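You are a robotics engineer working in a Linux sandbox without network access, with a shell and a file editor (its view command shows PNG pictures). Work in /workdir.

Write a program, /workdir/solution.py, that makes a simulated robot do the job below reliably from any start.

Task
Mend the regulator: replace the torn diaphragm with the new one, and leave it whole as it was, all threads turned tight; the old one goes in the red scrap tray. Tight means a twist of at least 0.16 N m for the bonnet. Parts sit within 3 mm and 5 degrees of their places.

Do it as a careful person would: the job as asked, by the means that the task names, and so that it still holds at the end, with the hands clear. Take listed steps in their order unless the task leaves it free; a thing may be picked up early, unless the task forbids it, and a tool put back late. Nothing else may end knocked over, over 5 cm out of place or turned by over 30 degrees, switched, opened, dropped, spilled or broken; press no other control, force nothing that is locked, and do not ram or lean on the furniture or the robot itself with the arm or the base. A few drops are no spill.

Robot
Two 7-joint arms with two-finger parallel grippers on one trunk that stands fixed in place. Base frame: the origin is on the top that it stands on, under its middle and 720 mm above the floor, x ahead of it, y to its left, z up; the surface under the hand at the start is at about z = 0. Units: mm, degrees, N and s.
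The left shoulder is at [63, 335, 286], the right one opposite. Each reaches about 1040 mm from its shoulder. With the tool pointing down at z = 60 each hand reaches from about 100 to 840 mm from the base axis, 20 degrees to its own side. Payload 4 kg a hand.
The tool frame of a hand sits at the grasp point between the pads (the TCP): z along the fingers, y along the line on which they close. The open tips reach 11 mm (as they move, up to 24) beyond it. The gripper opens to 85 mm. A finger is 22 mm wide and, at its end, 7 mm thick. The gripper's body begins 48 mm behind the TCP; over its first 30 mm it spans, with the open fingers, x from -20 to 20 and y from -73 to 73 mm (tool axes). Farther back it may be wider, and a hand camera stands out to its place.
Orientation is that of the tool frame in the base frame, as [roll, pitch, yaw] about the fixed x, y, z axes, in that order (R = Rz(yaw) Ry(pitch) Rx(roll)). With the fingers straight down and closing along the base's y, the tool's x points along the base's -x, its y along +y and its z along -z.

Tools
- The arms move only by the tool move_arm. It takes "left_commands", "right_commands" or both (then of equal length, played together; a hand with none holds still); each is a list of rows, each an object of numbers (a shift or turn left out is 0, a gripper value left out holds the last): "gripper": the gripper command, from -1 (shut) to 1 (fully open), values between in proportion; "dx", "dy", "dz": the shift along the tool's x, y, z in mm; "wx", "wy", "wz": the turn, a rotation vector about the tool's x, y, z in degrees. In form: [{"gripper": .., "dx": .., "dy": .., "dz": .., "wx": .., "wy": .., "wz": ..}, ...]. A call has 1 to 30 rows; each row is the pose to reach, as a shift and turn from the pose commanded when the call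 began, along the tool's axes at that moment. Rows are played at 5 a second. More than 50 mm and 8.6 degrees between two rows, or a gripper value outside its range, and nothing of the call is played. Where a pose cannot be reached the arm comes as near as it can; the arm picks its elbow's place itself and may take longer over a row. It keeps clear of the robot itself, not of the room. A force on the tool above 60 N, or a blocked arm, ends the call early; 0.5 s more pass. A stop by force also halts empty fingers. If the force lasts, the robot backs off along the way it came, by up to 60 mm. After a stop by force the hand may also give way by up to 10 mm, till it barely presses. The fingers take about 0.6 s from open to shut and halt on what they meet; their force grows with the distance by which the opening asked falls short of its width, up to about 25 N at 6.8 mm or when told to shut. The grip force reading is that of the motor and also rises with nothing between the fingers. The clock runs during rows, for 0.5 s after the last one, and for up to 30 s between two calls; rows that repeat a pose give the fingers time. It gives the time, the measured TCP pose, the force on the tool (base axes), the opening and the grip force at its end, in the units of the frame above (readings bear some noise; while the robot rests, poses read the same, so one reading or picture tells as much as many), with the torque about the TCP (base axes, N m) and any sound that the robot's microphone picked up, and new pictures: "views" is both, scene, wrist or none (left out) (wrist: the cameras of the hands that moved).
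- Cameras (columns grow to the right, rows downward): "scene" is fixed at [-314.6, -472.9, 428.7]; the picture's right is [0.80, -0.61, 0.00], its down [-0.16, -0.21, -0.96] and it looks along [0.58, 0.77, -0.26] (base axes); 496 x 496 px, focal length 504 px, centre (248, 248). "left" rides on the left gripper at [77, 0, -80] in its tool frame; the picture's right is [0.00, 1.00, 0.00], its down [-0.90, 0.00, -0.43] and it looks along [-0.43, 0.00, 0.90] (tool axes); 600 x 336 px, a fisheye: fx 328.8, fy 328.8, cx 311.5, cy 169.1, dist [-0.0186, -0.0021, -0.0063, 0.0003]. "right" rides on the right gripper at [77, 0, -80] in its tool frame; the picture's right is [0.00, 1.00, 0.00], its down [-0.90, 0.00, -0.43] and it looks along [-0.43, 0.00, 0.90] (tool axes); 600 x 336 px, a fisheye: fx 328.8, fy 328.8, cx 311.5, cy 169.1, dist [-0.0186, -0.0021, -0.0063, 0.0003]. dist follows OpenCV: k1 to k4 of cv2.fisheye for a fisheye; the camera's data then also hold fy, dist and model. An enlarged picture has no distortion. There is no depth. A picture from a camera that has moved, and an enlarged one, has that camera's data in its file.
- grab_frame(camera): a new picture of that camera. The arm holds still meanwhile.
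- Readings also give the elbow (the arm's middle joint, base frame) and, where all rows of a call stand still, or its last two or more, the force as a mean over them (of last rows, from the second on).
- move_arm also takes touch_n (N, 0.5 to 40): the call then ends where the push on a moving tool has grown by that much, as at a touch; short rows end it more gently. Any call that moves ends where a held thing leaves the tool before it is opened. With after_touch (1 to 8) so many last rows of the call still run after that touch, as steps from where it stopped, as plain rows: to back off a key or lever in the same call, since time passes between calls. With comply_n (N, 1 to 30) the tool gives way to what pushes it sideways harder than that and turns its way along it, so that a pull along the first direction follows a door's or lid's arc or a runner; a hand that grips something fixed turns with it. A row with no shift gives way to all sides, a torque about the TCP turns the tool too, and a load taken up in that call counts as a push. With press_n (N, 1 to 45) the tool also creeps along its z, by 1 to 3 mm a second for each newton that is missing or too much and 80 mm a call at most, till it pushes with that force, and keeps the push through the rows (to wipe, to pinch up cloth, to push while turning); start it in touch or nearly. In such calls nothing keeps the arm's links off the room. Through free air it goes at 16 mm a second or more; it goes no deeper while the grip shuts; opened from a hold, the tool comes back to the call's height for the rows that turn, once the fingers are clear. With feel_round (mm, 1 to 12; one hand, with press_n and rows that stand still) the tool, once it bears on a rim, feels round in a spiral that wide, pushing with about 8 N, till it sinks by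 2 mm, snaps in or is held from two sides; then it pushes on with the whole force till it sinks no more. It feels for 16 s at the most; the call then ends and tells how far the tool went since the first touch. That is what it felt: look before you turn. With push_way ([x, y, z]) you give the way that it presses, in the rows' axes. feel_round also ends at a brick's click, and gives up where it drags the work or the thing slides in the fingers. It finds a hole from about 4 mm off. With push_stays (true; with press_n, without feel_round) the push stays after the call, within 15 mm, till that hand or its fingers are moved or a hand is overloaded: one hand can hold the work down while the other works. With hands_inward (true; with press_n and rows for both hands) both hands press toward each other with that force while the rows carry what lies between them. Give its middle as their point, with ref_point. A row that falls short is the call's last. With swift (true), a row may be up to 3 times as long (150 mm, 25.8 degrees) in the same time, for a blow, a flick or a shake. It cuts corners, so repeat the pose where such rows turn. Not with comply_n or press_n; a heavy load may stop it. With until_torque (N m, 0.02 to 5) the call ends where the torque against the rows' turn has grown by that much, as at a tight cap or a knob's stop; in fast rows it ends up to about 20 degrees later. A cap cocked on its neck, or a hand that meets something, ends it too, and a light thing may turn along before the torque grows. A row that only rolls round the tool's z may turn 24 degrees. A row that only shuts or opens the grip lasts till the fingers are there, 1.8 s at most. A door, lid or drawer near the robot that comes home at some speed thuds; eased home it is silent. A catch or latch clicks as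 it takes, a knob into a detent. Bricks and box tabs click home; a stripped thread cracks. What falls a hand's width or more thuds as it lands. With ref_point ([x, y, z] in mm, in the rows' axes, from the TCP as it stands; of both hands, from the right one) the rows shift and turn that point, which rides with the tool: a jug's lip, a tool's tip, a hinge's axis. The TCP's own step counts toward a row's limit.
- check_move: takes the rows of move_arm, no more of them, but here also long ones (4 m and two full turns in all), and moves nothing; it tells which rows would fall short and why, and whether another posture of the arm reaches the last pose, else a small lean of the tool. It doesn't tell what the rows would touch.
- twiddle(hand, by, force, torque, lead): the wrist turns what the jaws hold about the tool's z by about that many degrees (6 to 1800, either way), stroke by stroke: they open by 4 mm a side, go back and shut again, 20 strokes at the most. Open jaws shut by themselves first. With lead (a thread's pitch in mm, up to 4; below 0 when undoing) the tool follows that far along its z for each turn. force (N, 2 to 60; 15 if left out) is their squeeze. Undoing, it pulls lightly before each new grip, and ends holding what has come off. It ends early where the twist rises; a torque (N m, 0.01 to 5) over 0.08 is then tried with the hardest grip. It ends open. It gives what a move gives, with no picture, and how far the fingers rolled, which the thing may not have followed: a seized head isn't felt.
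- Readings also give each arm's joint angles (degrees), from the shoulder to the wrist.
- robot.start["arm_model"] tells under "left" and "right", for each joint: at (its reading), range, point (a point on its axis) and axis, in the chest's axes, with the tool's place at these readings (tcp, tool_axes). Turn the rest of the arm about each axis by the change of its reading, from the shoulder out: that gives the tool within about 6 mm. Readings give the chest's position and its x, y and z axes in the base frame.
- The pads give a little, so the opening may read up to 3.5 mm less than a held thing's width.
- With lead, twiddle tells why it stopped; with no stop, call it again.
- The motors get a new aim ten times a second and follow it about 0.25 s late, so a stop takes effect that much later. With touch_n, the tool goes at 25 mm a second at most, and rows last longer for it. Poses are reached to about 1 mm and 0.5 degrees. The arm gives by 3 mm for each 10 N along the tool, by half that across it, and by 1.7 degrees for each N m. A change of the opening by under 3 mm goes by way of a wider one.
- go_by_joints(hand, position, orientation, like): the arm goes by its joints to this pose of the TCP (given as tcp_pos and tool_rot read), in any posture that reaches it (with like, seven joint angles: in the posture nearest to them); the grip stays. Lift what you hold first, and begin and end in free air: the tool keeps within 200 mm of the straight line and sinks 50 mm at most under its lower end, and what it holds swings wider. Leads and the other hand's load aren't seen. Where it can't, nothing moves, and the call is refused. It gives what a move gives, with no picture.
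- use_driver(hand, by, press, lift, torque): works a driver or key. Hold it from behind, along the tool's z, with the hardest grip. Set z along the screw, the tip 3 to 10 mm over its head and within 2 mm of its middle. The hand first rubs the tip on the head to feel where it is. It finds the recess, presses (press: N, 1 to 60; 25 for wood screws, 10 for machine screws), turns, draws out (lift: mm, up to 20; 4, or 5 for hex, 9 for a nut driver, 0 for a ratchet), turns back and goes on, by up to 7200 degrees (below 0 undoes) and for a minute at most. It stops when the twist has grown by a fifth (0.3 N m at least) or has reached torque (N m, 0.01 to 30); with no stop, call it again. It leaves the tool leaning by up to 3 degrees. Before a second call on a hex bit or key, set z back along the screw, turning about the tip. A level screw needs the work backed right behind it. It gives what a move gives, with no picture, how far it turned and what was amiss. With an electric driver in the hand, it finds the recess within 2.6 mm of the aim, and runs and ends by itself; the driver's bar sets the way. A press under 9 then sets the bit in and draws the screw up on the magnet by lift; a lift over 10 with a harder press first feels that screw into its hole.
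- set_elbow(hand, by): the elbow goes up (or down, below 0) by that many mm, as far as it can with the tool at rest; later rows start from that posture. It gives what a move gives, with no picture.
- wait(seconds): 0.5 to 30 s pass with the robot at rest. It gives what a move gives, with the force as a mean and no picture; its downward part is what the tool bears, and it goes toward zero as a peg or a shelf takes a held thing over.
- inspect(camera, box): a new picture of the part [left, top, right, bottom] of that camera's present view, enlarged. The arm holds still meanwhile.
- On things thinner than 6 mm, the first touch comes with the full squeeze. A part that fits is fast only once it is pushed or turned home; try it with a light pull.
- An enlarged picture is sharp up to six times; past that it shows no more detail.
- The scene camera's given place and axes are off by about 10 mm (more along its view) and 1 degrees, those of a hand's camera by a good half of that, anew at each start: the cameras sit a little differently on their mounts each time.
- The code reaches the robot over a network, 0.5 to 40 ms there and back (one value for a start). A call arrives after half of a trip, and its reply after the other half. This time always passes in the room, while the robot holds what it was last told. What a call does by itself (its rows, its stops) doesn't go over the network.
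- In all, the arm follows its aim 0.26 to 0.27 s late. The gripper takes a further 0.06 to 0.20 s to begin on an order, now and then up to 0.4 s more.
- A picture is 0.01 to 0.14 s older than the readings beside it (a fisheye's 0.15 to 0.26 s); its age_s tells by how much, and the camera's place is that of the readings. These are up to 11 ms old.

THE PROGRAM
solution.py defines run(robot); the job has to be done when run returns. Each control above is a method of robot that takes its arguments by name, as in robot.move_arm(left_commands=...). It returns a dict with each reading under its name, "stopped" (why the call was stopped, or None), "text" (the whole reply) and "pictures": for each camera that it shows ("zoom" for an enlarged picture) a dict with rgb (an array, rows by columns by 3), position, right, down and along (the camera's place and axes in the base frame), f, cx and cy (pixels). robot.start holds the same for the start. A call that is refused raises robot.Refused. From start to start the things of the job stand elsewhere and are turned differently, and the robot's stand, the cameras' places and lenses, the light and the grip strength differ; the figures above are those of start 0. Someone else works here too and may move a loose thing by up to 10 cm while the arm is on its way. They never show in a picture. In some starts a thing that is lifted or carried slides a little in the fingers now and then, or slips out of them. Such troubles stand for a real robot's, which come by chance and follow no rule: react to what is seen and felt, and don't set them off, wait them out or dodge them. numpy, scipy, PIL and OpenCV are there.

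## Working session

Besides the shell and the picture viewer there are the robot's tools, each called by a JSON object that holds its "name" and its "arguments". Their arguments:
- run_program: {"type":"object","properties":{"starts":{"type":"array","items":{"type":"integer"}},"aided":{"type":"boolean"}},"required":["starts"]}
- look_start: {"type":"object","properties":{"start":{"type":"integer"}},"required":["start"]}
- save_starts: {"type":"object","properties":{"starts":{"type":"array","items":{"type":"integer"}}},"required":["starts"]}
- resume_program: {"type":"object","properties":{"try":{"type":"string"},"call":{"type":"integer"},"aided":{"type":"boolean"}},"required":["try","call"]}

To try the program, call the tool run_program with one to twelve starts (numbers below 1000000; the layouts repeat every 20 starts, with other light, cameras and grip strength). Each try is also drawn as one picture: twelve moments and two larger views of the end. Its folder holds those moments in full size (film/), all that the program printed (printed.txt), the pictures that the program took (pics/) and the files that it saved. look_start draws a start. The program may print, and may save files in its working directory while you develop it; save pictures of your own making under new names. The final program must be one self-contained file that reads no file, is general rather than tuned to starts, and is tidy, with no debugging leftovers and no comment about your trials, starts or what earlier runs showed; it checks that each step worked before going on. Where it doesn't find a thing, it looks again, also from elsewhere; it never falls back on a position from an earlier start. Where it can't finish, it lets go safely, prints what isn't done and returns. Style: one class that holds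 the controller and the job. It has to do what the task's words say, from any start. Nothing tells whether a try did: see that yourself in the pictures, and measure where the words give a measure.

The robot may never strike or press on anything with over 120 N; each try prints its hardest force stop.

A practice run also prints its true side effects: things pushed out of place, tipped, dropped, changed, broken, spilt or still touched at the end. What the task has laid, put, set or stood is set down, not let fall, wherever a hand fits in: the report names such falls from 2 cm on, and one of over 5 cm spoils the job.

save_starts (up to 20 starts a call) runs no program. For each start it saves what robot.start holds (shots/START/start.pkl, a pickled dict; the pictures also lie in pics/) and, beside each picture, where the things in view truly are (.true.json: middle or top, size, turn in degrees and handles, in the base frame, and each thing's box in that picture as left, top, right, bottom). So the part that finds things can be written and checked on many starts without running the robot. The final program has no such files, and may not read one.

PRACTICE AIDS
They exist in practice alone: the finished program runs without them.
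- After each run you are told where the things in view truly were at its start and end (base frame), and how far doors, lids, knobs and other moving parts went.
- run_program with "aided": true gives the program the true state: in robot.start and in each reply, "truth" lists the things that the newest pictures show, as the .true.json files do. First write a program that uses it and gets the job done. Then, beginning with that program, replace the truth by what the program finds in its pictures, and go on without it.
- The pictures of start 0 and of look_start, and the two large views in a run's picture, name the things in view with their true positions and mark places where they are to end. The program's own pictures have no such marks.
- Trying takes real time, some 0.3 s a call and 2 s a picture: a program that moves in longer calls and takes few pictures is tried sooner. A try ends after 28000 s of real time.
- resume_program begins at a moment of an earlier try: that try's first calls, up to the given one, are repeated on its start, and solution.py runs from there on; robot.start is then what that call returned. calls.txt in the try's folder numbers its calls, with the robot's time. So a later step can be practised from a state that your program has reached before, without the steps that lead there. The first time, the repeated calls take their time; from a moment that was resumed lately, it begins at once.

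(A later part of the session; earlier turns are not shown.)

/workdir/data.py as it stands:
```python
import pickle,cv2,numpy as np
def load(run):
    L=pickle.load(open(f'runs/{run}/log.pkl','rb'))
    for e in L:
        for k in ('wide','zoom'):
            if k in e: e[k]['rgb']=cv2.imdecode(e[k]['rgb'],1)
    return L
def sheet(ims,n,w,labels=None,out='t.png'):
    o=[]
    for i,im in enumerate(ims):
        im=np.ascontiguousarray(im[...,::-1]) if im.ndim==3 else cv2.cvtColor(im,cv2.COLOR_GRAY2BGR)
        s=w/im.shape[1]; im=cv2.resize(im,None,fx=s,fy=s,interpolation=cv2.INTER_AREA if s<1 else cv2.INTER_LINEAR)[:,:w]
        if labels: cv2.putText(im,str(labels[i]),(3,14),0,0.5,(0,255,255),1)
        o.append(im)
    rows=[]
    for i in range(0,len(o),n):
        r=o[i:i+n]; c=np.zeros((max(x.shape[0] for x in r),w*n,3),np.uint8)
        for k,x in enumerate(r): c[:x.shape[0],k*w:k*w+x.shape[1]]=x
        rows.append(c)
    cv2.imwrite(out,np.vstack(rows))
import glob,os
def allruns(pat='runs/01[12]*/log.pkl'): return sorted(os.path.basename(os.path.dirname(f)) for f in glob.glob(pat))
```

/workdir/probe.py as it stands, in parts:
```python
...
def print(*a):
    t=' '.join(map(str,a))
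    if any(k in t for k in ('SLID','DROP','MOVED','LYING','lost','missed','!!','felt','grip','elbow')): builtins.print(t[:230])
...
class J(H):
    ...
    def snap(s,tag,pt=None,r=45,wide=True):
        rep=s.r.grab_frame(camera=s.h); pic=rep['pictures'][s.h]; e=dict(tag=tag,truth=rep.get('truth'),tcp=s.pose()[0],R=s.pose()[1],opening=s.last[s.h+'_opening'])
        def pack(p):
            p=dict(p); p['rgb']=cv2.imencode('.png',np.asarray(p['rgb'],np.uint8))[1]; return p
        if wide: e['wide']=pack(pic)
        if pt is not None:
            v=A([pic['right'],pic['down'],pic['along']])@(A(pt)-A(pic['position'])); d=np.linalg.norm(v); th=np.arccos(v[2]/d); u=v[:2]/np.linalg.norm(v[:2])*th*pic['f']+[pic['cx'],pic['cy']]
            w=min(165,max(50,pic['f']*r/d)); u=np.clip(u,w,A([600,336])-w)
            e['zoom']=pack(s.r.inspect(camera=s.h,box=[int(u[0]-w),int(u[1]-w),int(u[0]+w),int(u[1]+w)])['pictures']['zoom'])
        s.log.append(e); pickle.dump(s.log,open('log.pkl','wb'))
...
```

View /workdir/t.png

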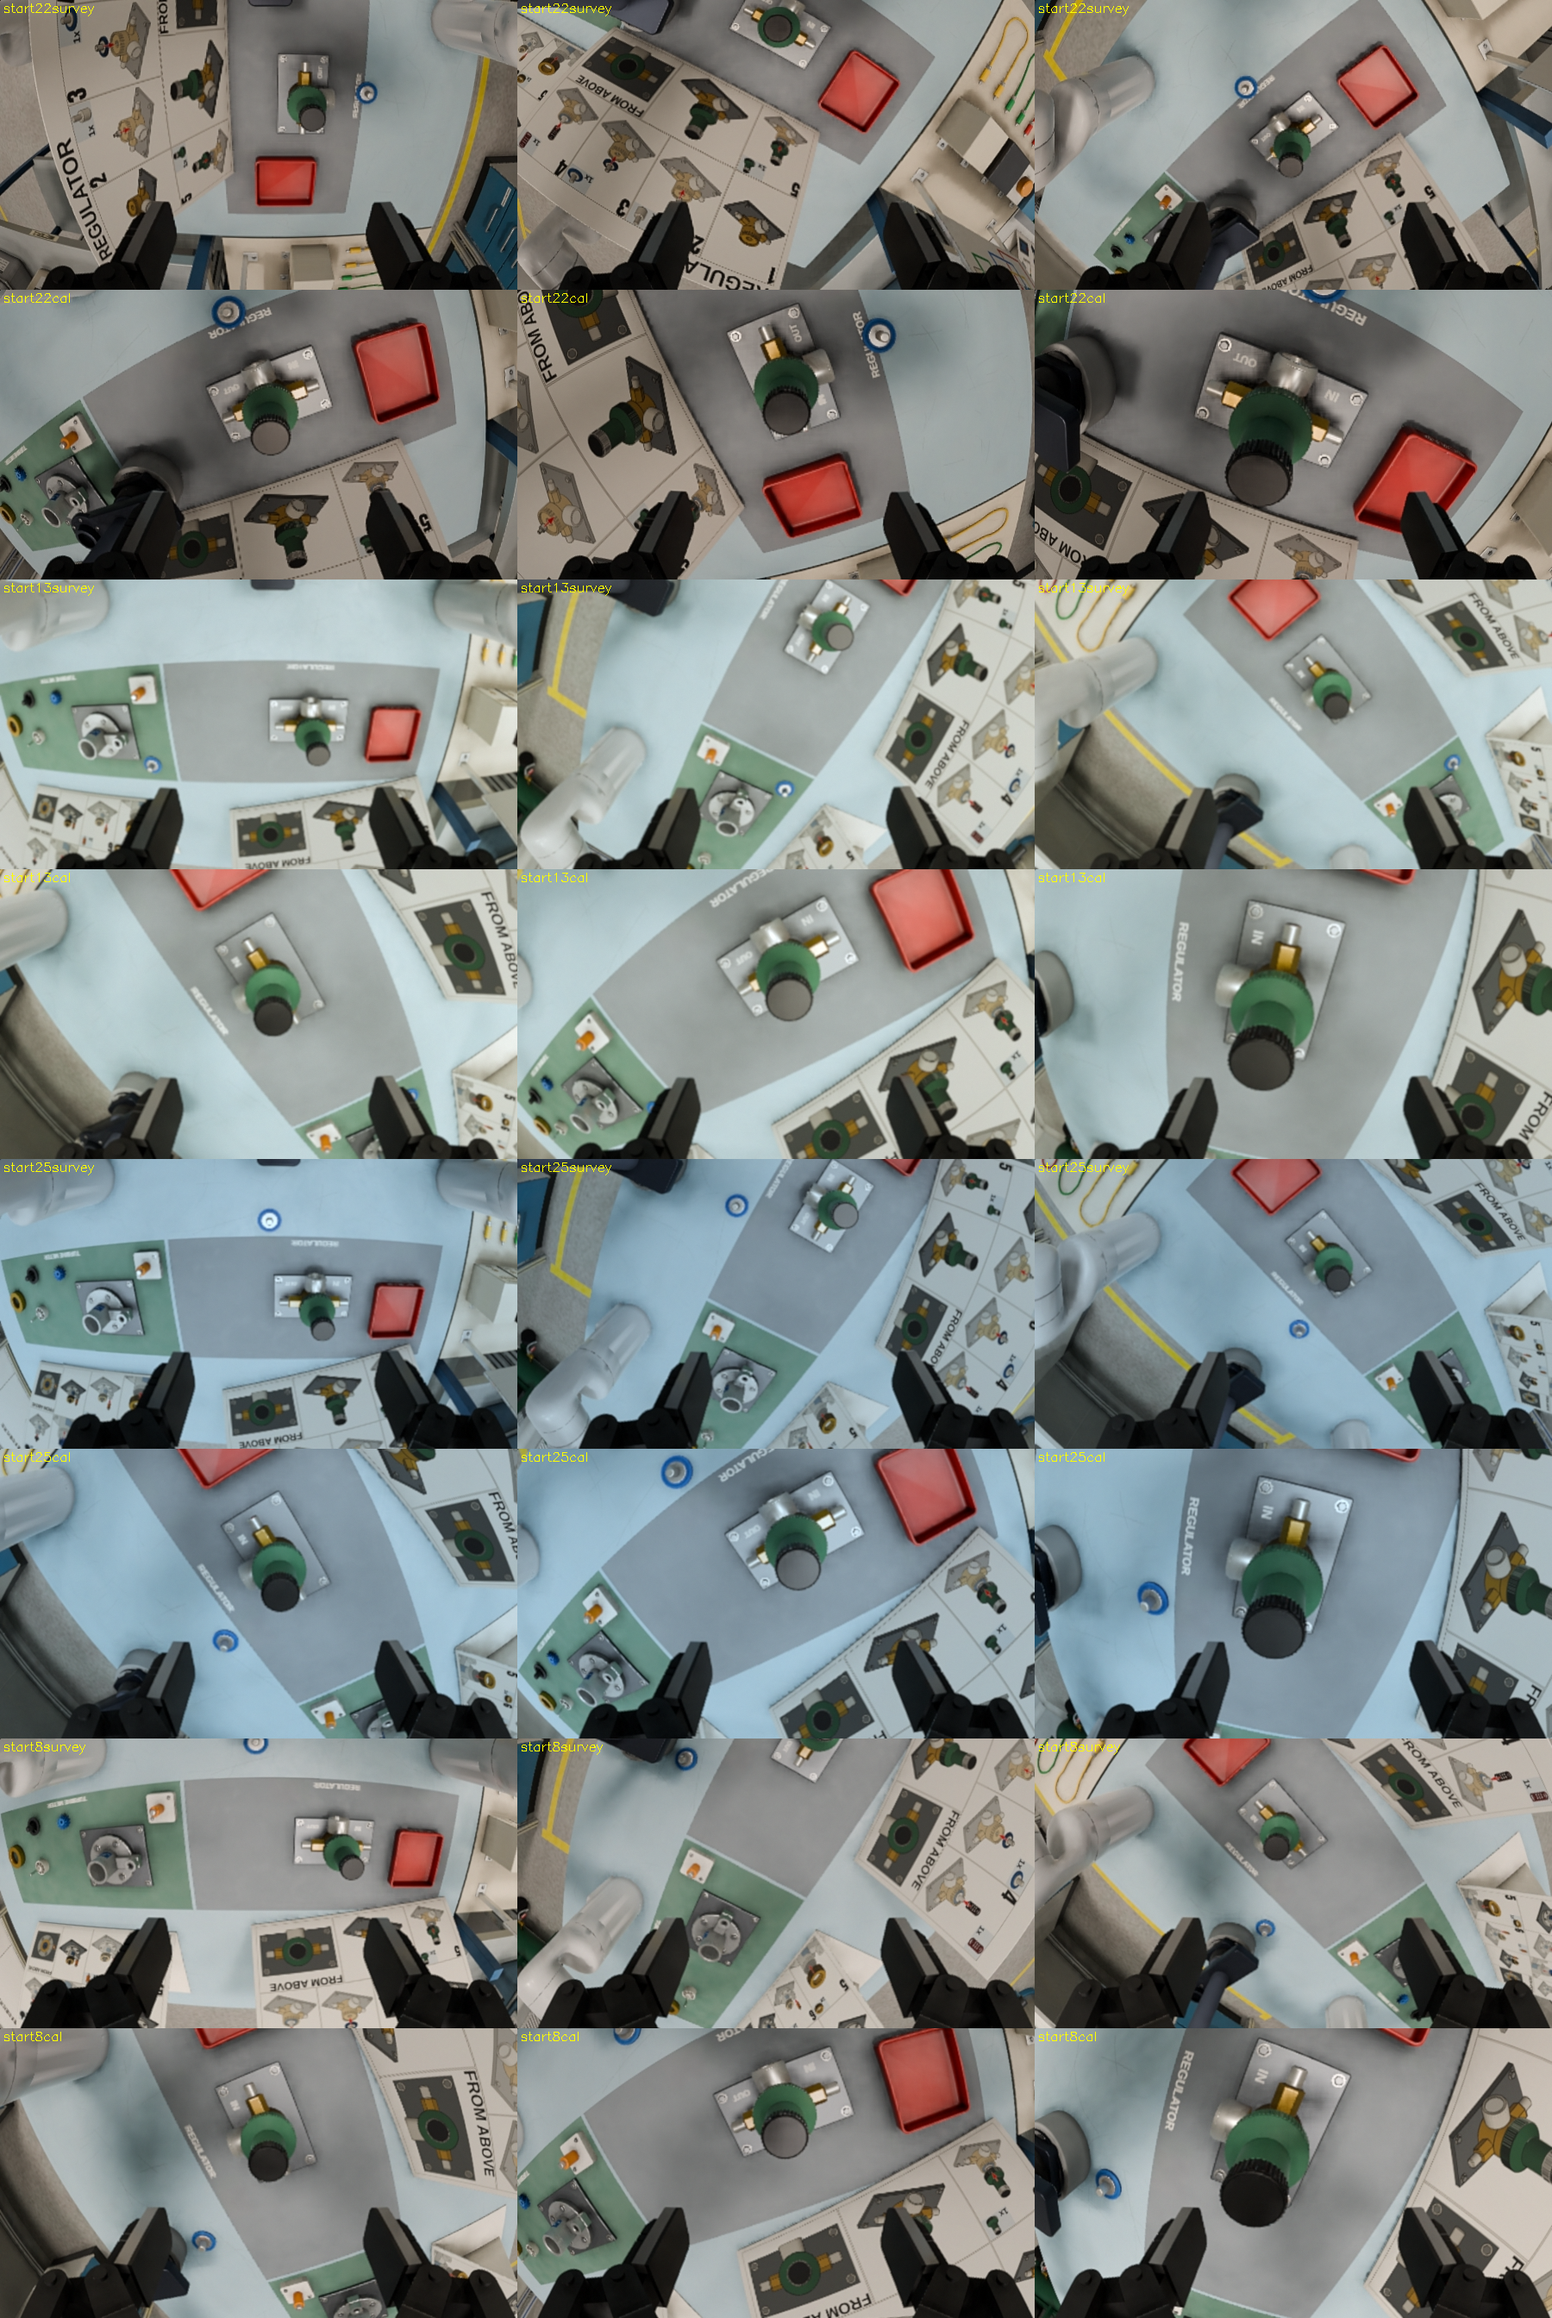

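```bash
cd /workdir && cat > vis0.py <<'E'
import numpy as np, cv2
from scipy.optimize import minimize, least_squares
from scipy.spatial.transform import Rotation as Rot
UP=np.array([0.,0,1])
ANG=np.linspace(0,2*np.pi,48,endpoint=False)
SHAPES={'bonnet':[(0,29,15,29,'green'),(15,28.5,25,16,'green'),(25,16,52,16,'green'),(52,17,74,17,'dark')],
 'new':[(0,20,2,20,'blue'),(2,12.5,5,12.5,'steel'),(5,6,22,6,'steel')],
 'spring':[(0,10.4,40,10.4,'red')]}
class View:
    def __init__(s,pic,mount,white,tcp,R,opening):
        s.pic=pic; s.f=pic['f']; s.c=np.array([pic['cx'],pic['cy']]); s.dist=pic.get('dist'); s.set(mount)
        s.rgb=pic['rgb']; s.shape=s.rgb.shape[:2]
        s.log=np.log(cv2.GaussianBlur(s.rgb.astype(np.float32),(0,0),1.0 if s.dist is None else 0.6)/white+10); s.maps={}
        s.tcp,s.R,s.opening=tcp,R,opening; s.fingers()
    def set(s,mount):
        p=s.pic; C=np.array([p['right'],p['down'],p['along']]); s.pos=p['position']+mount[:3]@C; s.C=Rot.from_rotvec(mount[3:],degrees=True).as_matrix()@C
    def fingers(s):
        m=np.ones(s.shape,np.uint8); w=s.opening/2; tip=24-13*(s.opening/85)**2
        for sg in (-1,1):
            for box in ([(x,y,z) for x in (-12,12) for y in (w-0.5,w+9) for z in (-20,tip+1)],[(x,y,z) for x in (-14,14) for y,z in ((w+5,tip-8),(w+15,tip-8),(w+24,-20),(w+5,-20))],[(x,y,z) for x in (-20,20) for y in (w+2,75) for z in (-14,-48)]):
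                P=s.tcp+(np.array(box)*[1,sg,1])@s.R.T
                cv2.fillConvexPoly(m,cv2.convexHull(np.round(s.project(P)).astype(np.int32)),0)
        s.free=m
    def project(s,P):
        v=(np.asarray(P,float)-s.pos)@s.C.T
        if s.dist is None: return s.c+s.f*v[...,:2]/np.maximum(v[...,2:],1)
        r=np.linalg.norm(v[...,:2],axis=-1,keepdims=True)+1e-9; t=np.minimum(np.arctan2(r,v[...,2:]),1.3)
        return s.c+s.f*v[...,:2]/r*t*np.polyval([*s.dist[::-1],1],t*t)
    def ev(s,k):
        if k not in s.maps:
            R,G,B=cv2.split(s.log)
            if k=='green': e=(G-np.maximum(R,B-0.0)-0.12)/0.06
            if k=='blue': e=(np.minimum(B-R,3*(B-G))-0.55)/0.2
            if k=='red': e=(R-np.maximum(G,B)-0.5)/0.2
            if k=='dark': e=(np.median(G)-G-0.6)/0.3
            if k=='brass': e=(np.minimum(R,G)-B-0.25)/0.1
            e=np.clip(e,-1,1)
            if k=='red':
                n=s.close; e=cv2.morphologyEx(e,cv2.MORPH_CLOSE,cv2.getStructuringElement(cv2.MORPH_ELLIPSE,(n,n)))
            s.maps[k]=e*s.free
        return s.maps[k]
    def draw(s,shape,p,a):
        u=np.cross(a,[0.3,0.5,0.1]); u/=np.linalg.norm(u); ring=np.outer(np.cos(ANG),u)+np.outer(np.sin(ANG),np.cross(a,u))
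        zc=(s.pos-p)@a; px=0.5*np.linalg.norm(s.pos-p)/s.f
        im=np.zeros(s.shape,np.uint8); labs=[]
        for z0,r0,z1,r1,k in sorted(shape,key=lambda g:-abs((g[0]+g[2])/2-zc)):
            if k not in labs: labs.append(k)
            P=np.r_[p+z0*a+(r0-px)*ring,p+z1*a+(r1-px)*ring]
            cv2.fillConvexPoly(im,cv2.convexHull(np.round(np.clip(s.project(P),-2000,2000)*16).astype(np.int32)),labs.index(k)+1,8,4)
        return {k:cv2.compare(im,i+1,cv2.CMP_EQ) for i,k in enumerate(labs)}
    def score(s,shape,p,a,keys):
        d=s.draw(shape,p,a)
        return sum(cv2.mean(s.ev(k),d[k])[0]*cv2.countNonZero(d[k]) for k in keys)
def nm(f,x0,steps,n=2):
    x=np.array(x0,float); steps=np.array(steps,float)
    for i in range(n):
        r=minimize(f,x,method='Nelder-Mead',options=dict(initial_simplex=np.r_[[x],x+np.diag(steps)],xatol=0.03,fatol=1e9,maxfev=90*len(x))); x=r.x; steps=steps*0.3
    return x,r.fun
def overlay(v,shape,p,a):
    im=v.rgb.copy()
    for k,m in v.draw(shape,p,a).items(): cv2.drawContours(im,cv2.findContours(m,cv2.RETR_LIST,cv2.CHAIN_APPROX_NONE)[0],-1,(255,255,0),1)
    cv2.drawContours(im,cv2.findContours(v.free,cv2.RETR_LIST,cv2.CHAIN_APPROX_NONE)[0],-1,(255,0,255),1)
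    return im
def white_of(rgb):
    m=np.median(rgb.reshape(-1,3),0); return (m/m.mean()).astype(np.float32)
def calibrate(views,shape,b0,z=51,keys=('green',)):
    mount=np.zeros(6); b=np.array(b0,float); ref=np.array([0,0,18.])
    for it in range(2):
        obs=[]
        for v in views:
            v.set(mount); v.fingers(); v.maps={}; p0=np.r_[b,z]; ray=p0+ref-v.pos; ray/=np.linalg.norm(ray); e1=np.cross(ray,v.C[1]); e1/=np.linalg.norm(e1); E=np.array([e1,np.cross(ray,e1),ray*4])
            x,_=nm(lambda x:-v.score(shape,p0+x@E,UP,keys),[0,0,0],[4,4,2] if it==0 else [.7,.7,.7],2 if it==0 else 1)
            obs.append(v.C@(p0+x@E+ref-v.pos))
        def res(x):
            r=[x[:3]/6,x[3:6]/0.6]
            for v,o in zip(views,obs):
                v.set(x[:6]); q=v.C@(np.r_[x[6:],z]+ref-v.pos); n=o/np.linalg.norm(o); d=q-o; r+=[(d-(d@n)*n)/0.2,[d@n/np.linalg.norm(o)/0.008]]
            return np.concatenate(r)
        sol=least_squares(res,np.r_[mount,b]); mount,b=sol.x[:6],sol.x[6:]
    r=sol.fun[6:].reshape(-1,4)
    for v in views: v.set(mount)
    return mount,b,np.linalg.norm(r[:,:3],axis=1)*0.2,r[:,3]*0.8
E
cat > e1.py <<'E'
from data import *; from vis0 import *; import time
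np.set_printoptions(precision=2,suppress=True,linewidth=200)
ims=[]
for r in allruns()[:4]:
    L=load(r); W=white_of(L[3]['zoom']['rgb']); tb=[t for t in L[3]['truth'] if t['name']=='bonnet'][0]['centre']
    V=[View(e['zoom'],np.zeros(6),W,e['tcp'],e['R'],e['opening']) for e in L if e['tag']=='cal']
    t=time.time(); m,b,r1,r2=calibrate(V,SHAPES['bonnet'],np.array(tb[:2])+[4,-5]); print(r,m,b-tb[:2],r1,r2,round(time.time()-t,1))
    if len(ims)<6: ims+=[overlay(v,SHAPES['bonnet'],np.r_[b,51],UP) for v in V[1:4]]
sheet(ims,3,600)
E
python3 e1.py
```

```text
011_start10 [ 1.67  0.93  1.24 -0.78  0.51 -0.07] [-0.56  0.21] [0.09 0.18 0.15 0.23 0.24 0.17] [ 0.38 -0.54  0.19  0.37  0.13  0.09] 11.4
011_start11 [-1.99 -2.19  4.87 -0.09  0.6  -0.21] [ 0.53 -0.77] [0.07 0.2  0.22 0.11 0.1  0.22] [ 0.5  -0.57 -0.22  0.03  0.28 -0.04] 11.4
011_start13 [-3.25 -4.64  0.06 -0.25  0.12 -0.29] [ 0.93 -0.63] [0.11 0.25 0.24 0.18 0.09 0.21] [ 0.14 -0.31 -0.03  0.    0.15  0.07] 11.9
011_start7 [ 3.72 -0.55 15.29 -0.33 -0.55 -0.11] [-0.37  0.29] [0.17 0.36 0.25 0.14 0.2  0.25] [ 0.29 -0.49  0.47  0.1   0.15  0.04] 13.2
```

View /workdir/t.png

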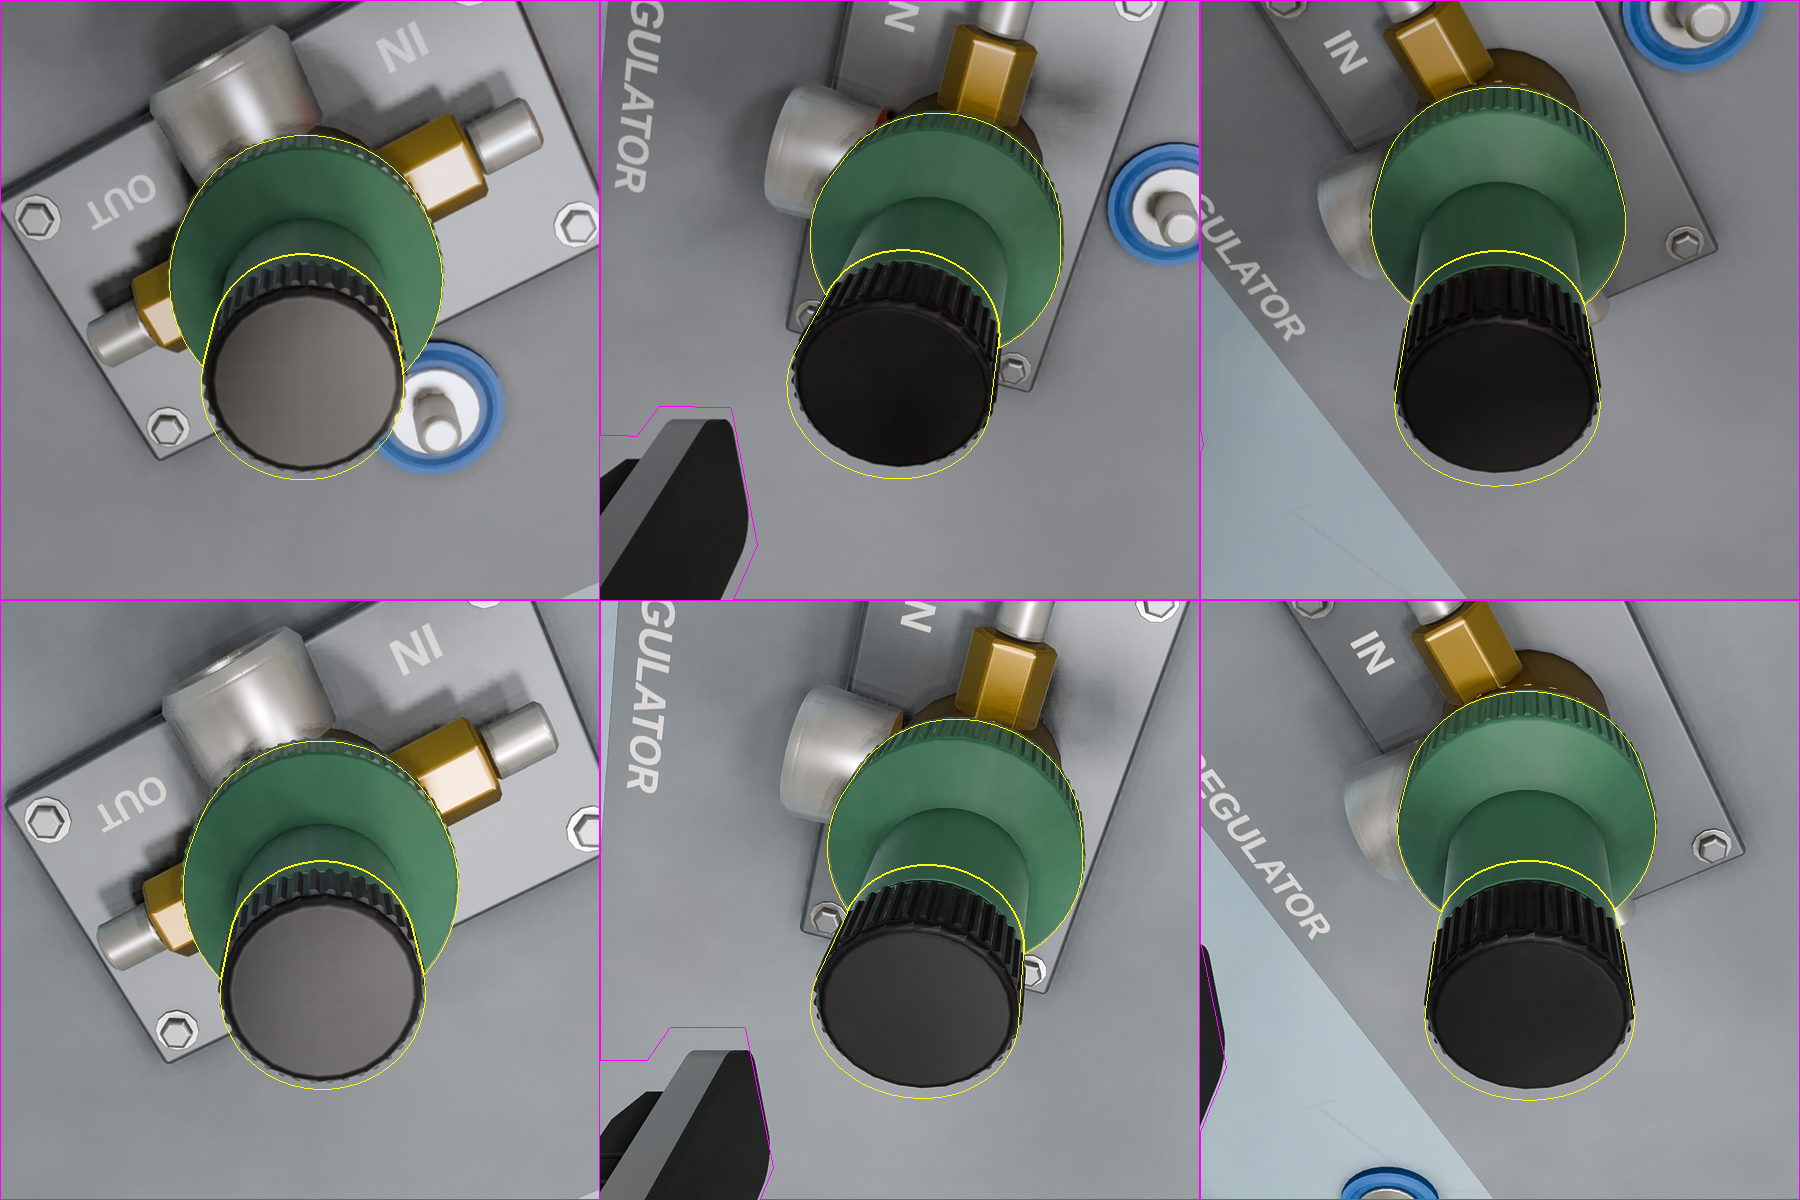

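```bash
cd /workdir && python3 - <<'E'
s=open('vis0.py').read()
s=s.replace("s.rgb=pic['rgb']; s.shape","s.rgb=pic['rgb']\n        if s.dist is None: s.rgb=cv2.resize(s.rgb,None,fx=.5,fy=.5,interpolation=cv2.INTER_AREA); s.f/=2; s.c=(s.c+0.5)/2-0.5\n        s.close=15; s.shape").replace("1.0 if s.dist is None else 0.6","0.6")
open('vis0.py','w').write(s)
E
cat > e2.py <<'E'
from data import *; from vis0 import *; import time
np.set_printoptions(precision=2,suppress=True,linewidth=200)
def shape(x): return [(0,x[0],x[1],x[0],'green'),(x[1],x[0],x[2],x[3],'green'),(x[2],x[3],x[4],x[3],'green'),(x[4],x[5],x[6],x[5],'dark')]
x=np.array([29,15,25,16,56,16.5,72.5])
D=[]
for r in allruns()[:16:3]:
    L=load(r); W=white_of(L[3]['zoom']['rgb']); tb=[t for t in L[3]['truth'] if t['name']=='bonnet'][0]['centre']
    mk=lambda e:View(e['zoom'],np.zeros(6),W,e['tcp'],e['R'],e['opening'])
    D.append((r,np.array(tb[:2]),[mk(e) for e in L if e['tag']=='cal'],mk(L[9])))
for it in range(3):
    S=[]
    for r,tb,V,va in D:
        t=time.time(); m,b,r1,r2=calibrate(V,shape(x),tb+[1,-1]); print(r,m,b-tb,r1,r2,round(time.time()-t,1))
        va.set(m); va.fingers(); va.maps={}
        S+=[(v,np.r_[b,51]) for v in V[::2]+[va]]
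    x,f=nm(lambda x:-sum(v.score(shape(x),p,UP,('green',))+0.3*v.score(shape(x),p,UP,('dark',)) for v,p in S),x,[.5,1,1,.5,1,.5,1],1); print(x,f)
E
python3 e2.py
```

```text
011_start10 [ 1.42  1.22  1.07 -0.77  0.42  0.2 ] [-0.53  0.07] [0.22 0.16 0.11 0.24 0.16 0.13] [ 0.43 -0.66 -0.1   0.13  0.28 -0.24] 4.8
011_start7 [ 3.65 -0.66 14.65 -0.2  -0.56 -0.13] [-0.41  0.33] [0.16 0.18 0.1  0.06 0.16 0.1 ] [ 0.22 -0.39  0.02  0.02  0.18  0.22] 4.4
012_start12 [ 2.16 -2.51  3.92 -0.69  0.62 -0.18] [0.1  0.07] [0.09 0.11 0.1  0.04 0.08 0.14] [ 0.3  -0.43 -0.14  0.02  0.37  0.06] 3.7
012_start16 [-2.95 -1.38  8.38 -0.22  0.56  0.12] [-0.16 -0.55] [0.06 0.14 0.1  0.07 0.1  0.09] [ 0.3  -0.62 -0.03  0.13  0.24 -0.08] 3.0
012_start19 [-0.31  2.11  5.21  0.08  0.22  0.05] [0.41 0.63] [0.01 0.14 0.17 0.05 0.08 0.1 ] [ 0.07 -0.64  0.29 -0.08  0.    0.28] 2.3
012_start25 [-6.76  0.86 -5.97  0.    0.56  0.03] [ 0.05 -1.05] [0.15 0.12 0.19 0.24 0.15 0.11] [ 0.37 -0.45  0.02 -0.01  0.18  0.09] 2.3
[29.15 13.28 25.48 16.   58.5  17.2  70.34] -336755.2859247545
011_start10 [ 1.43  1.19  0.96 -0.78  0.43  0.22] [-0.48  0.1 ] [0.13 0.06 0.07 0.14 0.11 0.04] [ 0.36 -0.65 -0.04 -0.04  0.41  0.07] 2.5
011_start7 [ 3.42 -0.37 14.85 -0.31 -0.63 -0.07] [-0.39  0.33] [0.14 0.17 0.14 0.05 0.15 0.1 ] [ 0.29 -0.22 -0.05 -0.22  0.39  0.29] 2.7
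012_start12 [ 2.18 -2.45  4.09 -0.75  0.62 -0.16] [0.2  0.16] [0.08 0.11 0.1  0.07 0.09 0.15] [ 0.07 -0.46 -0.04  0.17  0.4  -0.14] 2.3
012_start16 [-2.85 -1.28  8.41 -0.28  0.57  0.15] [-0.11 -0.57] [0.02 0.17 0.19 0.05 0.07 0.1 ] [ 0.29 -0.37 -0.14 -0.06  0.35 -0.02] 2.4
012_start19 [-0.53  2.19  5.52  0.02  0.16  0.12] [0.44 0.6 ] [0.07 0.07 0.13 0.1  0.06 0.04] [ 0.26 -0.4  -0.01 -0.08  0.1   0.2 ] 2.2
012_start25 [-7.01  0.79 -6.07 -0.01  0.51  0.01] [ 0.1  -1.06] [0.07 0.06 0.12 0.11 0.04 0.03] [ 0.2  -0.37 -0.06  0.04  0.37  0.05] 3.0
[29.21 13.06 25.8  16.11 58.35 17.21 70.27] -337159.2624449106
011_start10 [ 1.35  0.97  0.91 -0.74  0.41  0.23] [-0.46  0.09] [0.1  0.05 0.04 0.09 0.08 0.03] [ 0.13 -0.66  0.11 -0.07  0.47  0.07] 3.2
011_start7 [ 3.52 -0.43 14.86 -0.32 -0.6  -0.1 ] [-0.4   0.32] [0.15 0.17 0.12 0.04 0.18 0.1 ] [ 0.25 -0.32 -0.04  0.05  0.26  0.19] 2.7
012_start12 [ 2.21 -2.62  3.97 -0.72  0.63 -0.21] [0.21 0.15] [0.08 0.1  0.06 0.1  0.11 0.17] [ 0.04 -0.46  0.06  0.07  0.21 -0.32] 2.6
012_start16 [-2.78 -1.34  8.46 -0.28  0.6   0.11] [-0.14 -0.54] [0.02 0.17 0.22 0.08 0.06 0.09] [ 0.28 -0.52  0.05 -0.01  0.27 -0.12] 2.8
012_start19 [-0.49  2.08  5.55  0.03  0.18  0.07] [0.4  0.62] [0.05 0.06 0.12 0.1  0.05 0.02] [ 0.23 -0.44 -0.11 -0.06  0.16  0.2 ] 2.5
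012_start25 [-7.09  1.12 -5.9  -0.11  0.5  -0.06] [ 0.09 -1.03] [0.07 0.09 0.14 0.1  0.02 0.02] [ 0.34 -0.4   0.01 -0.14  0.4  -0.08] 2.9
[29.24 12.84 26.27 16.11 58.32 17.27 70.03] -337007.0705278337
```

```bash
cd /workdir && python3 - <<'E'
s=open('vis0.py').read()
i=s.index("SHAPES="); j=s.index("class View")
s=s[:i]+"""SHAPES={'bonnet':[(0,29.2,13,29.2,'green'),(13,29.2,26,16.1,'green'),(26,16.1,58.3,16.1,'green'),(58.3,17.2,70.5,17.2,'dark')],
 'new':[(0,20,2,20,'blue'),(2,12.5,5,12.5,'steel'),(5,6,22,6,'steel')],
 'spring':[(0,10.4,40,10.4,'red')]}
"""+s[j:]
open('vis0.py','w').write(s)
E
cat > e3.py <<'E'
from data import *; from vis0 import *; import time,pickle
np.set_printoptions(precision=2,suppress=True,linewidth=200)
M={}
for r in allruns():
    L=load(r); W=white_of(L[3]['zoom']['rgb']); tb=np.array([t for t in L[3]['truth'] if t['name']=='bonnet'][0]['centre'][:2])
    V=[View(e['zoom'],np.zeros(6),W,e['tcp'],e['R'],e['opening']) for e in L if e['tag']=='cal']
    m,b,r1,r2=calibrate(V,SHAPES['bonnet'],tb+[6,-6]); print(r,m,b-tb,r1.max().round(2)); M[r]=(m,b,W,b-tb)
pickle.dump(M,open('mounts.pkl','wb'))
E
python3 e3.py
cat > e4.py <<'E'
from data import *; from vis0 import *; import time,pickle
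np.set_printoptions(precision=2,suppress=True,linewidth=200)
M=pickle.load(open('mounts.pkl','rb'))
def items(names,tags):
    out=[]
    for r in list(M)[::2]:
        m,b,W,off=M[r]
        for e in load(r):
            for n in names:
                if any(e['tag']==t+' '+n for t in tags):
                    t=[t for t in e['truth'] if t['name']==n]
                    if t and t[0]['tilt']<1: out.append([View(e['zoom'],m,W,e['tcp'],e['R'],e['opening']),np.r_[t[0]['centre'][:2]+off,t[0]['foot_top_z'][0]],r,e['tag']])
    return out
for key,name,col,x,shape,st in (('new','diaphragm','blue',[20,2,12.5,3.5,5],lambda x:[(0,x[0],x[1],x[0],'blue'),(x[1],x[2],x[4],x[2],'steel'),(x[4],6,22,6,'steel')],[.5,.5,.5,.5,.5]),
   ('spring','range spring','red',[0,10.4,40],lambda x:[(x[0],x[1],x[2],x[1],'red')],[1,.5,1])):
    I=items([name],['hover','left','around']); x=np.array(x,float); T=[i[1].copy() for i in I]
    for it in range(2):
        x,f=nm(lambda x:-sum(i[0].score(shape(x),i[1],UP,(col,)) for i in I),x,st,1); print(key,x,f)
    E=[]
    for i,t in zip(I,T):
        d,f=nm(lambda d:-i[0].score(shape(x),t+[*d,0],UP,(col,)),[0,0],[1,1]); E.append(np.r_[i[0].R.T[:2,:2]@d])
        d,f=nm(lambda d:-i[0].score(shape(x),t+d,UP,(col,)),[0,0,0],[1,1,1]); E[-1]=np.r_[E[-1],i[0].R.T@d]
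    E=np.array(E); print(len(E),'mean',E.mean(0),'sd',E.std(0),'max',abs(E).max(0))
    if key=='new': ims=[]
    ims+=[overlay(i[0],shape(x),i[1],UP) for i in I[:8]]
sheet(ims,4,400)
E
python3 e4.py
```

```text
011_start10 [ 1.4   1.13  1.21 -0.8   0.43  0.19] [-0.48  0.11] 0.13
011_start11 [-1.78 -2.62  5.31 -0.02  0.66 -0.31] [ 0.5  -0.75] 0.24
011_start13 [-3.48 -4.82  0.29 -0.2   0.07 -0.25] [ 0.8  -0.63] 0.19
011_start7 [ 3.56 -0.6  14.99 -0.28 -0.6  -0.04] [-0.38  0.33] 0.18
011_start8 [-0.08  8.67  1.93  0.48 -0.14 -0.3 ] [0.29 0.5 ] 0.33
011_start9 [-2.31 -2.86 10.81 -0.63  0.06 -0.32] [ 0.45 -0.54] 0.2
012_start12 [ 2.09 -2.54  4.14 -0.75  0.61 -0.25] [0.15 0.18] 0.18
012_start14 [-2.24 -2.84 10.44  0.04 -0.21 -0.62] [-0.12  0.7 ] 0.28
012_start15 [-3.9   0.79 10.02 -0.11 -0.64  0.28] [-0.32 -0.13] 0.17
012_start16 [-2.9  -1.31  8.62 -0.3   0.56  0.13] [-0.11 -0.55] 0.2
012_start17 [ 5.11 -4.37  6.79 -0.43 -0.2   0.36] [ 0.78 -0.15] 0.18
012_start18 [-3.37  0.19 -3.12  0.38  0.29 -0.45] [0.58 0.58] 0.25
012_start19 [-0.5   2.05  5.5   0.04  0.18  0.04] [0.39 0.62] 0.1
012_start22 [-1.59 -1.43  1.08 -0.26 -0.05  0.11] [-0.    0.11] 0.24
012_start24 [ 3.29 -0.74  7.31 -0.19  0.12 -0.57] [0.63 0.11] 0.27
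012_start25 [-7.    0.91 -5.82 -0.07  0.52 -0.01] [ 0.1  -1.05] 0.13
new [20.03  1.09 12.73  5.04  3.76] -74726.70655989647
new [20.03  1.07 12.67  5.4   3.66] -74776.41570580006
22 mean [-2.08  0.58 -4.14  0.65 -0.96] sd [ 9.91  3.07 19.98  3.37  3.55] max [47.44 14.48 95.65 15.96 16.88]
spring [-0.5  10.25 36.4 ] -281987.64994597435
spring [-0.5  10.25 36.4 ] -281998.1692342758
45 mean [-0.11 -0.13 -0.01 -0.13 -0.25] sd [0.46 0.4  0.38 0.4  0.47] max [1.19 0.96 1.45 0.99 1.28]
```

View /workdir/t.png

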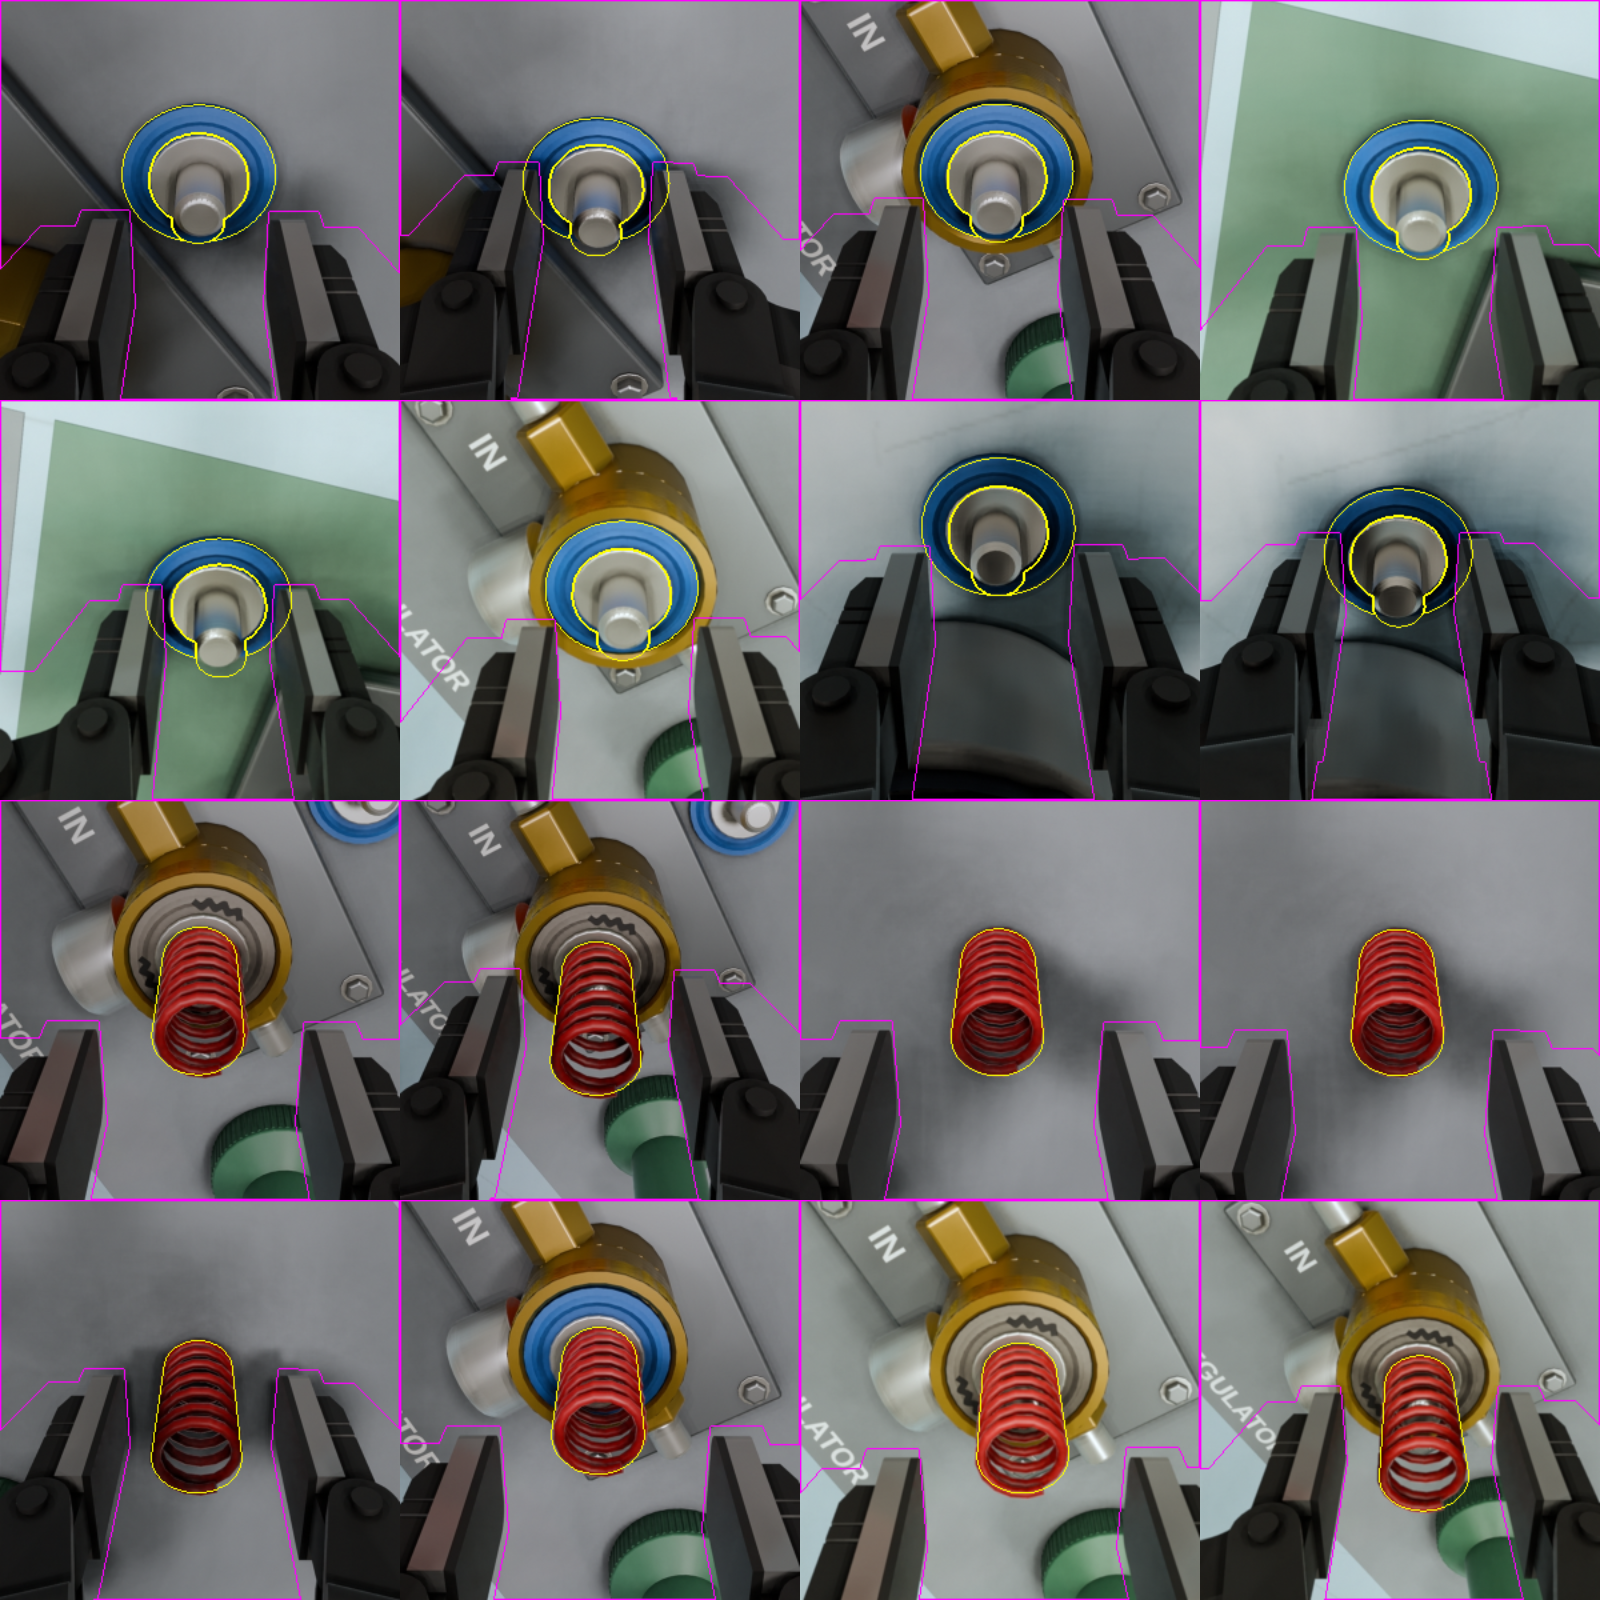

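```bash
cd /workdir && cat > e5.py <<'E'
from data import *; from vis0 import *; import time,pickle,itertools
np.set_printoptions(precision=2,suppress=True,linewidth=200)
M=pickle.load(open('mounts.pkl','rb')); sift=cv2.SIFT_create(); bf=cv2.BFMatcher()
for r in list(M)[::2]:
    m,b,W,off=M[r]; V=[]
    for e in load(r):
        if 'zoom' in e and e['tag'] in('cal','empty','hover torn diaphragm','hover range spring','left range spring'):
            v=View(e['zoom'],m,W,e['tcp'],e['R'],e['opening']); k,d=sift.detectAndCompute(cv2.cvtColor(e['zoom']['rgb'],cv2.COLOR_RGB2GRAY),None)
            u=(np.array([q.pt for q in k])-0.25-[e['zoom']['cx'],e['zoom']['cy']])/e['zoom']['f']; ray=np.c_[u,np.ones(len(u))]@v.C; V.append((v.pos,ray/np.linalg.norm(ray,axis=1)[:,None],d))
    P=[]
    for (p1,r1,d1),(p2,r2,d2) in itertools.combinations(V,2):
        for a,c in bf.knnMatch(d1,d2,k=2):
            if a.distance<0.7*c.distance:
                x,y=r1[a.queryIdx],r2[a.trainIdx]
                if x@y>0.98: continue
                t=np.linalg.lstsq(np.c_[x,-y],p2-p1,rcond=None)[0]; q1,q2=p1+t[0]*x,p2+t[1]*y
                if np.linalg.norm(q1-q2)<0.6: P.append((q1+q2)/2)
    P=np.array(P); far=np.linalg.norm(P[:,:2]-b,axis=1)
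    k=(far>80)&(abs(P[:,2])<8); k2=(far<70)&(P[:,2]<15)&(P[:,2]>-5)
    print(r,k.sum(),np.median(P[k,2]).round(2) if k.any() else None,k2.sum(),np.percentile(P[k2,2],[25,50,75]))
E
python3 e5.py
```

```text
011_start10 61 -1.42 68 [6.29 6.8  7.31]
011_start13 182 -1.34 85 [5.96 6.54 7.46]
011_start8 82 -1.79 18 [5.09 5.27 5.59]
012_start12 67 -1.17 107 [5.8  6.22 7.42]
012_start15 137 -1.22 65 [6.47 6.87 7.09]
012_start17 110 -1.28 74 [5.95 6.38 6.79]
012_start19 73 -1.43 67 [6.49 6.78 8.22]
012_start24 45 -0.72 40 [5.42 5.86 6.93]
```

```bash
cd /workdir && python3 - <<'E'
s=open('vis0.py').read()
s=s.replace("[(0,29.2,13,29.2,'green'),(13,29.2,26,16.1,'green'),(26,16.1,58.3,16.1,'green'),(58.3,17.2,70.5,17.2,'dark')]","[(1.4,29.2,14.4,29.2,'green'),(14.4,29.2,27.4,16.1,'green'),(27.4,16.1,59.7,16.1,'green'),(59.7,17.2,72,17.2,'dark')]")
open('vis0.py','w').write(s)
s=open('e4.py').read()
s=s.replace("[20,2,12.5,3.5,5],lambda x:[(0,x[0],x[1],x[0],'blue'),(x[1],x[2],x[4],x[2],'steel'),(x[4],6,22,6,'steel')],[.5,.5,.5,.5,.5]","[20,2.5,12.7,21,5,1],lambda x:[(x[5],x[0],x[1],x[0],'blue'),(x[1],x[2],x[4],x[2],'steel'),(x[4],6,x[3],6,'steel')],[.5,.5,.5,.5,.5,.5]")
s=s.replace("E=np.array(E);","E=np.array(E); [print(i[2],i[3],e) for i,e in zip(I,E) if abs(e).max()>1.5]; E=E[abs(E).max(1)<4];").replace("list(M)[::2]","list(M)")
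open('e4.py','w').write(s)
E
python3 e3.py >/dev/null; python3 e4.py
```

```text
new [19.83  2.75 12.77 20.49  4.74  0.35] -175364.40102219582
new [19.83  2.75 12.78 20.4   4.82  0.29] -175403.02604085207
012_start14 hover diaphragm [-0.73 -0.6   0.36 -0.57 -1.69]
012_start16 hover diaphragm [-30.37  -4.5  -19.55  -6.4  -15.18]
012_start22 hover diaphragm [-0.4   0.74  0.72  0.81 -1.91]
012_start22 around diaphragm [ 0.29  1.01  1.47  0.84 -1.97]
012_start24 hover diaphragm [-47.44  14.48 -88.34  18.63  -8.78]
012_start24 left diaphragm [ 0.22  0.01 -0.65 -0.04  1.66]
012_start25 hover diaphragm [ 0.28  0.21  1.6  -0.04 -2.31]
45 mean [ 0.03 -0.06  0.27 -0.07 -0.38] sd [0.41 0.43 0.55 0.42 0.81] max [1.31 1.15 1.6  1.07 2.31]
spring [ 1.11 10.21 37.89] -604648.2342045307
spring [ 1.08 10.21 37.89] -604662.0543079376
011_start8 hover range spring [-0.97 -0.28 -0.33 -0.25 -1.53]
011_start8 left range spring [-0.14  0.34  0.67  0.37 -1.91]
012_start14 hover range spring [-0.17 -0.13  0.62 -0.03 -1.65]
012_start18 left range spring [ 0.12 -0.24 -0.76 -0.32  1.62]
012_start18 around range spring [-0.24  0.16 -1.26  0.08  1.66]
012_start22 left range spring [-0.64  0.45 -2.24  0.48  2.78]
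012_start22 hover range spring [-0.79  0.15 -2.59  0.18  3.39]
012_start22 around range spring [-1.12  0.1  -2.64  0.2   2.25]
95 mean [-0.07 -0.05  0.01 -0.04 -0.18] sd [0.52 0.39 0.67 0.39 0.81] max [1.48 1.05 2.64 1.07 3.39]
```

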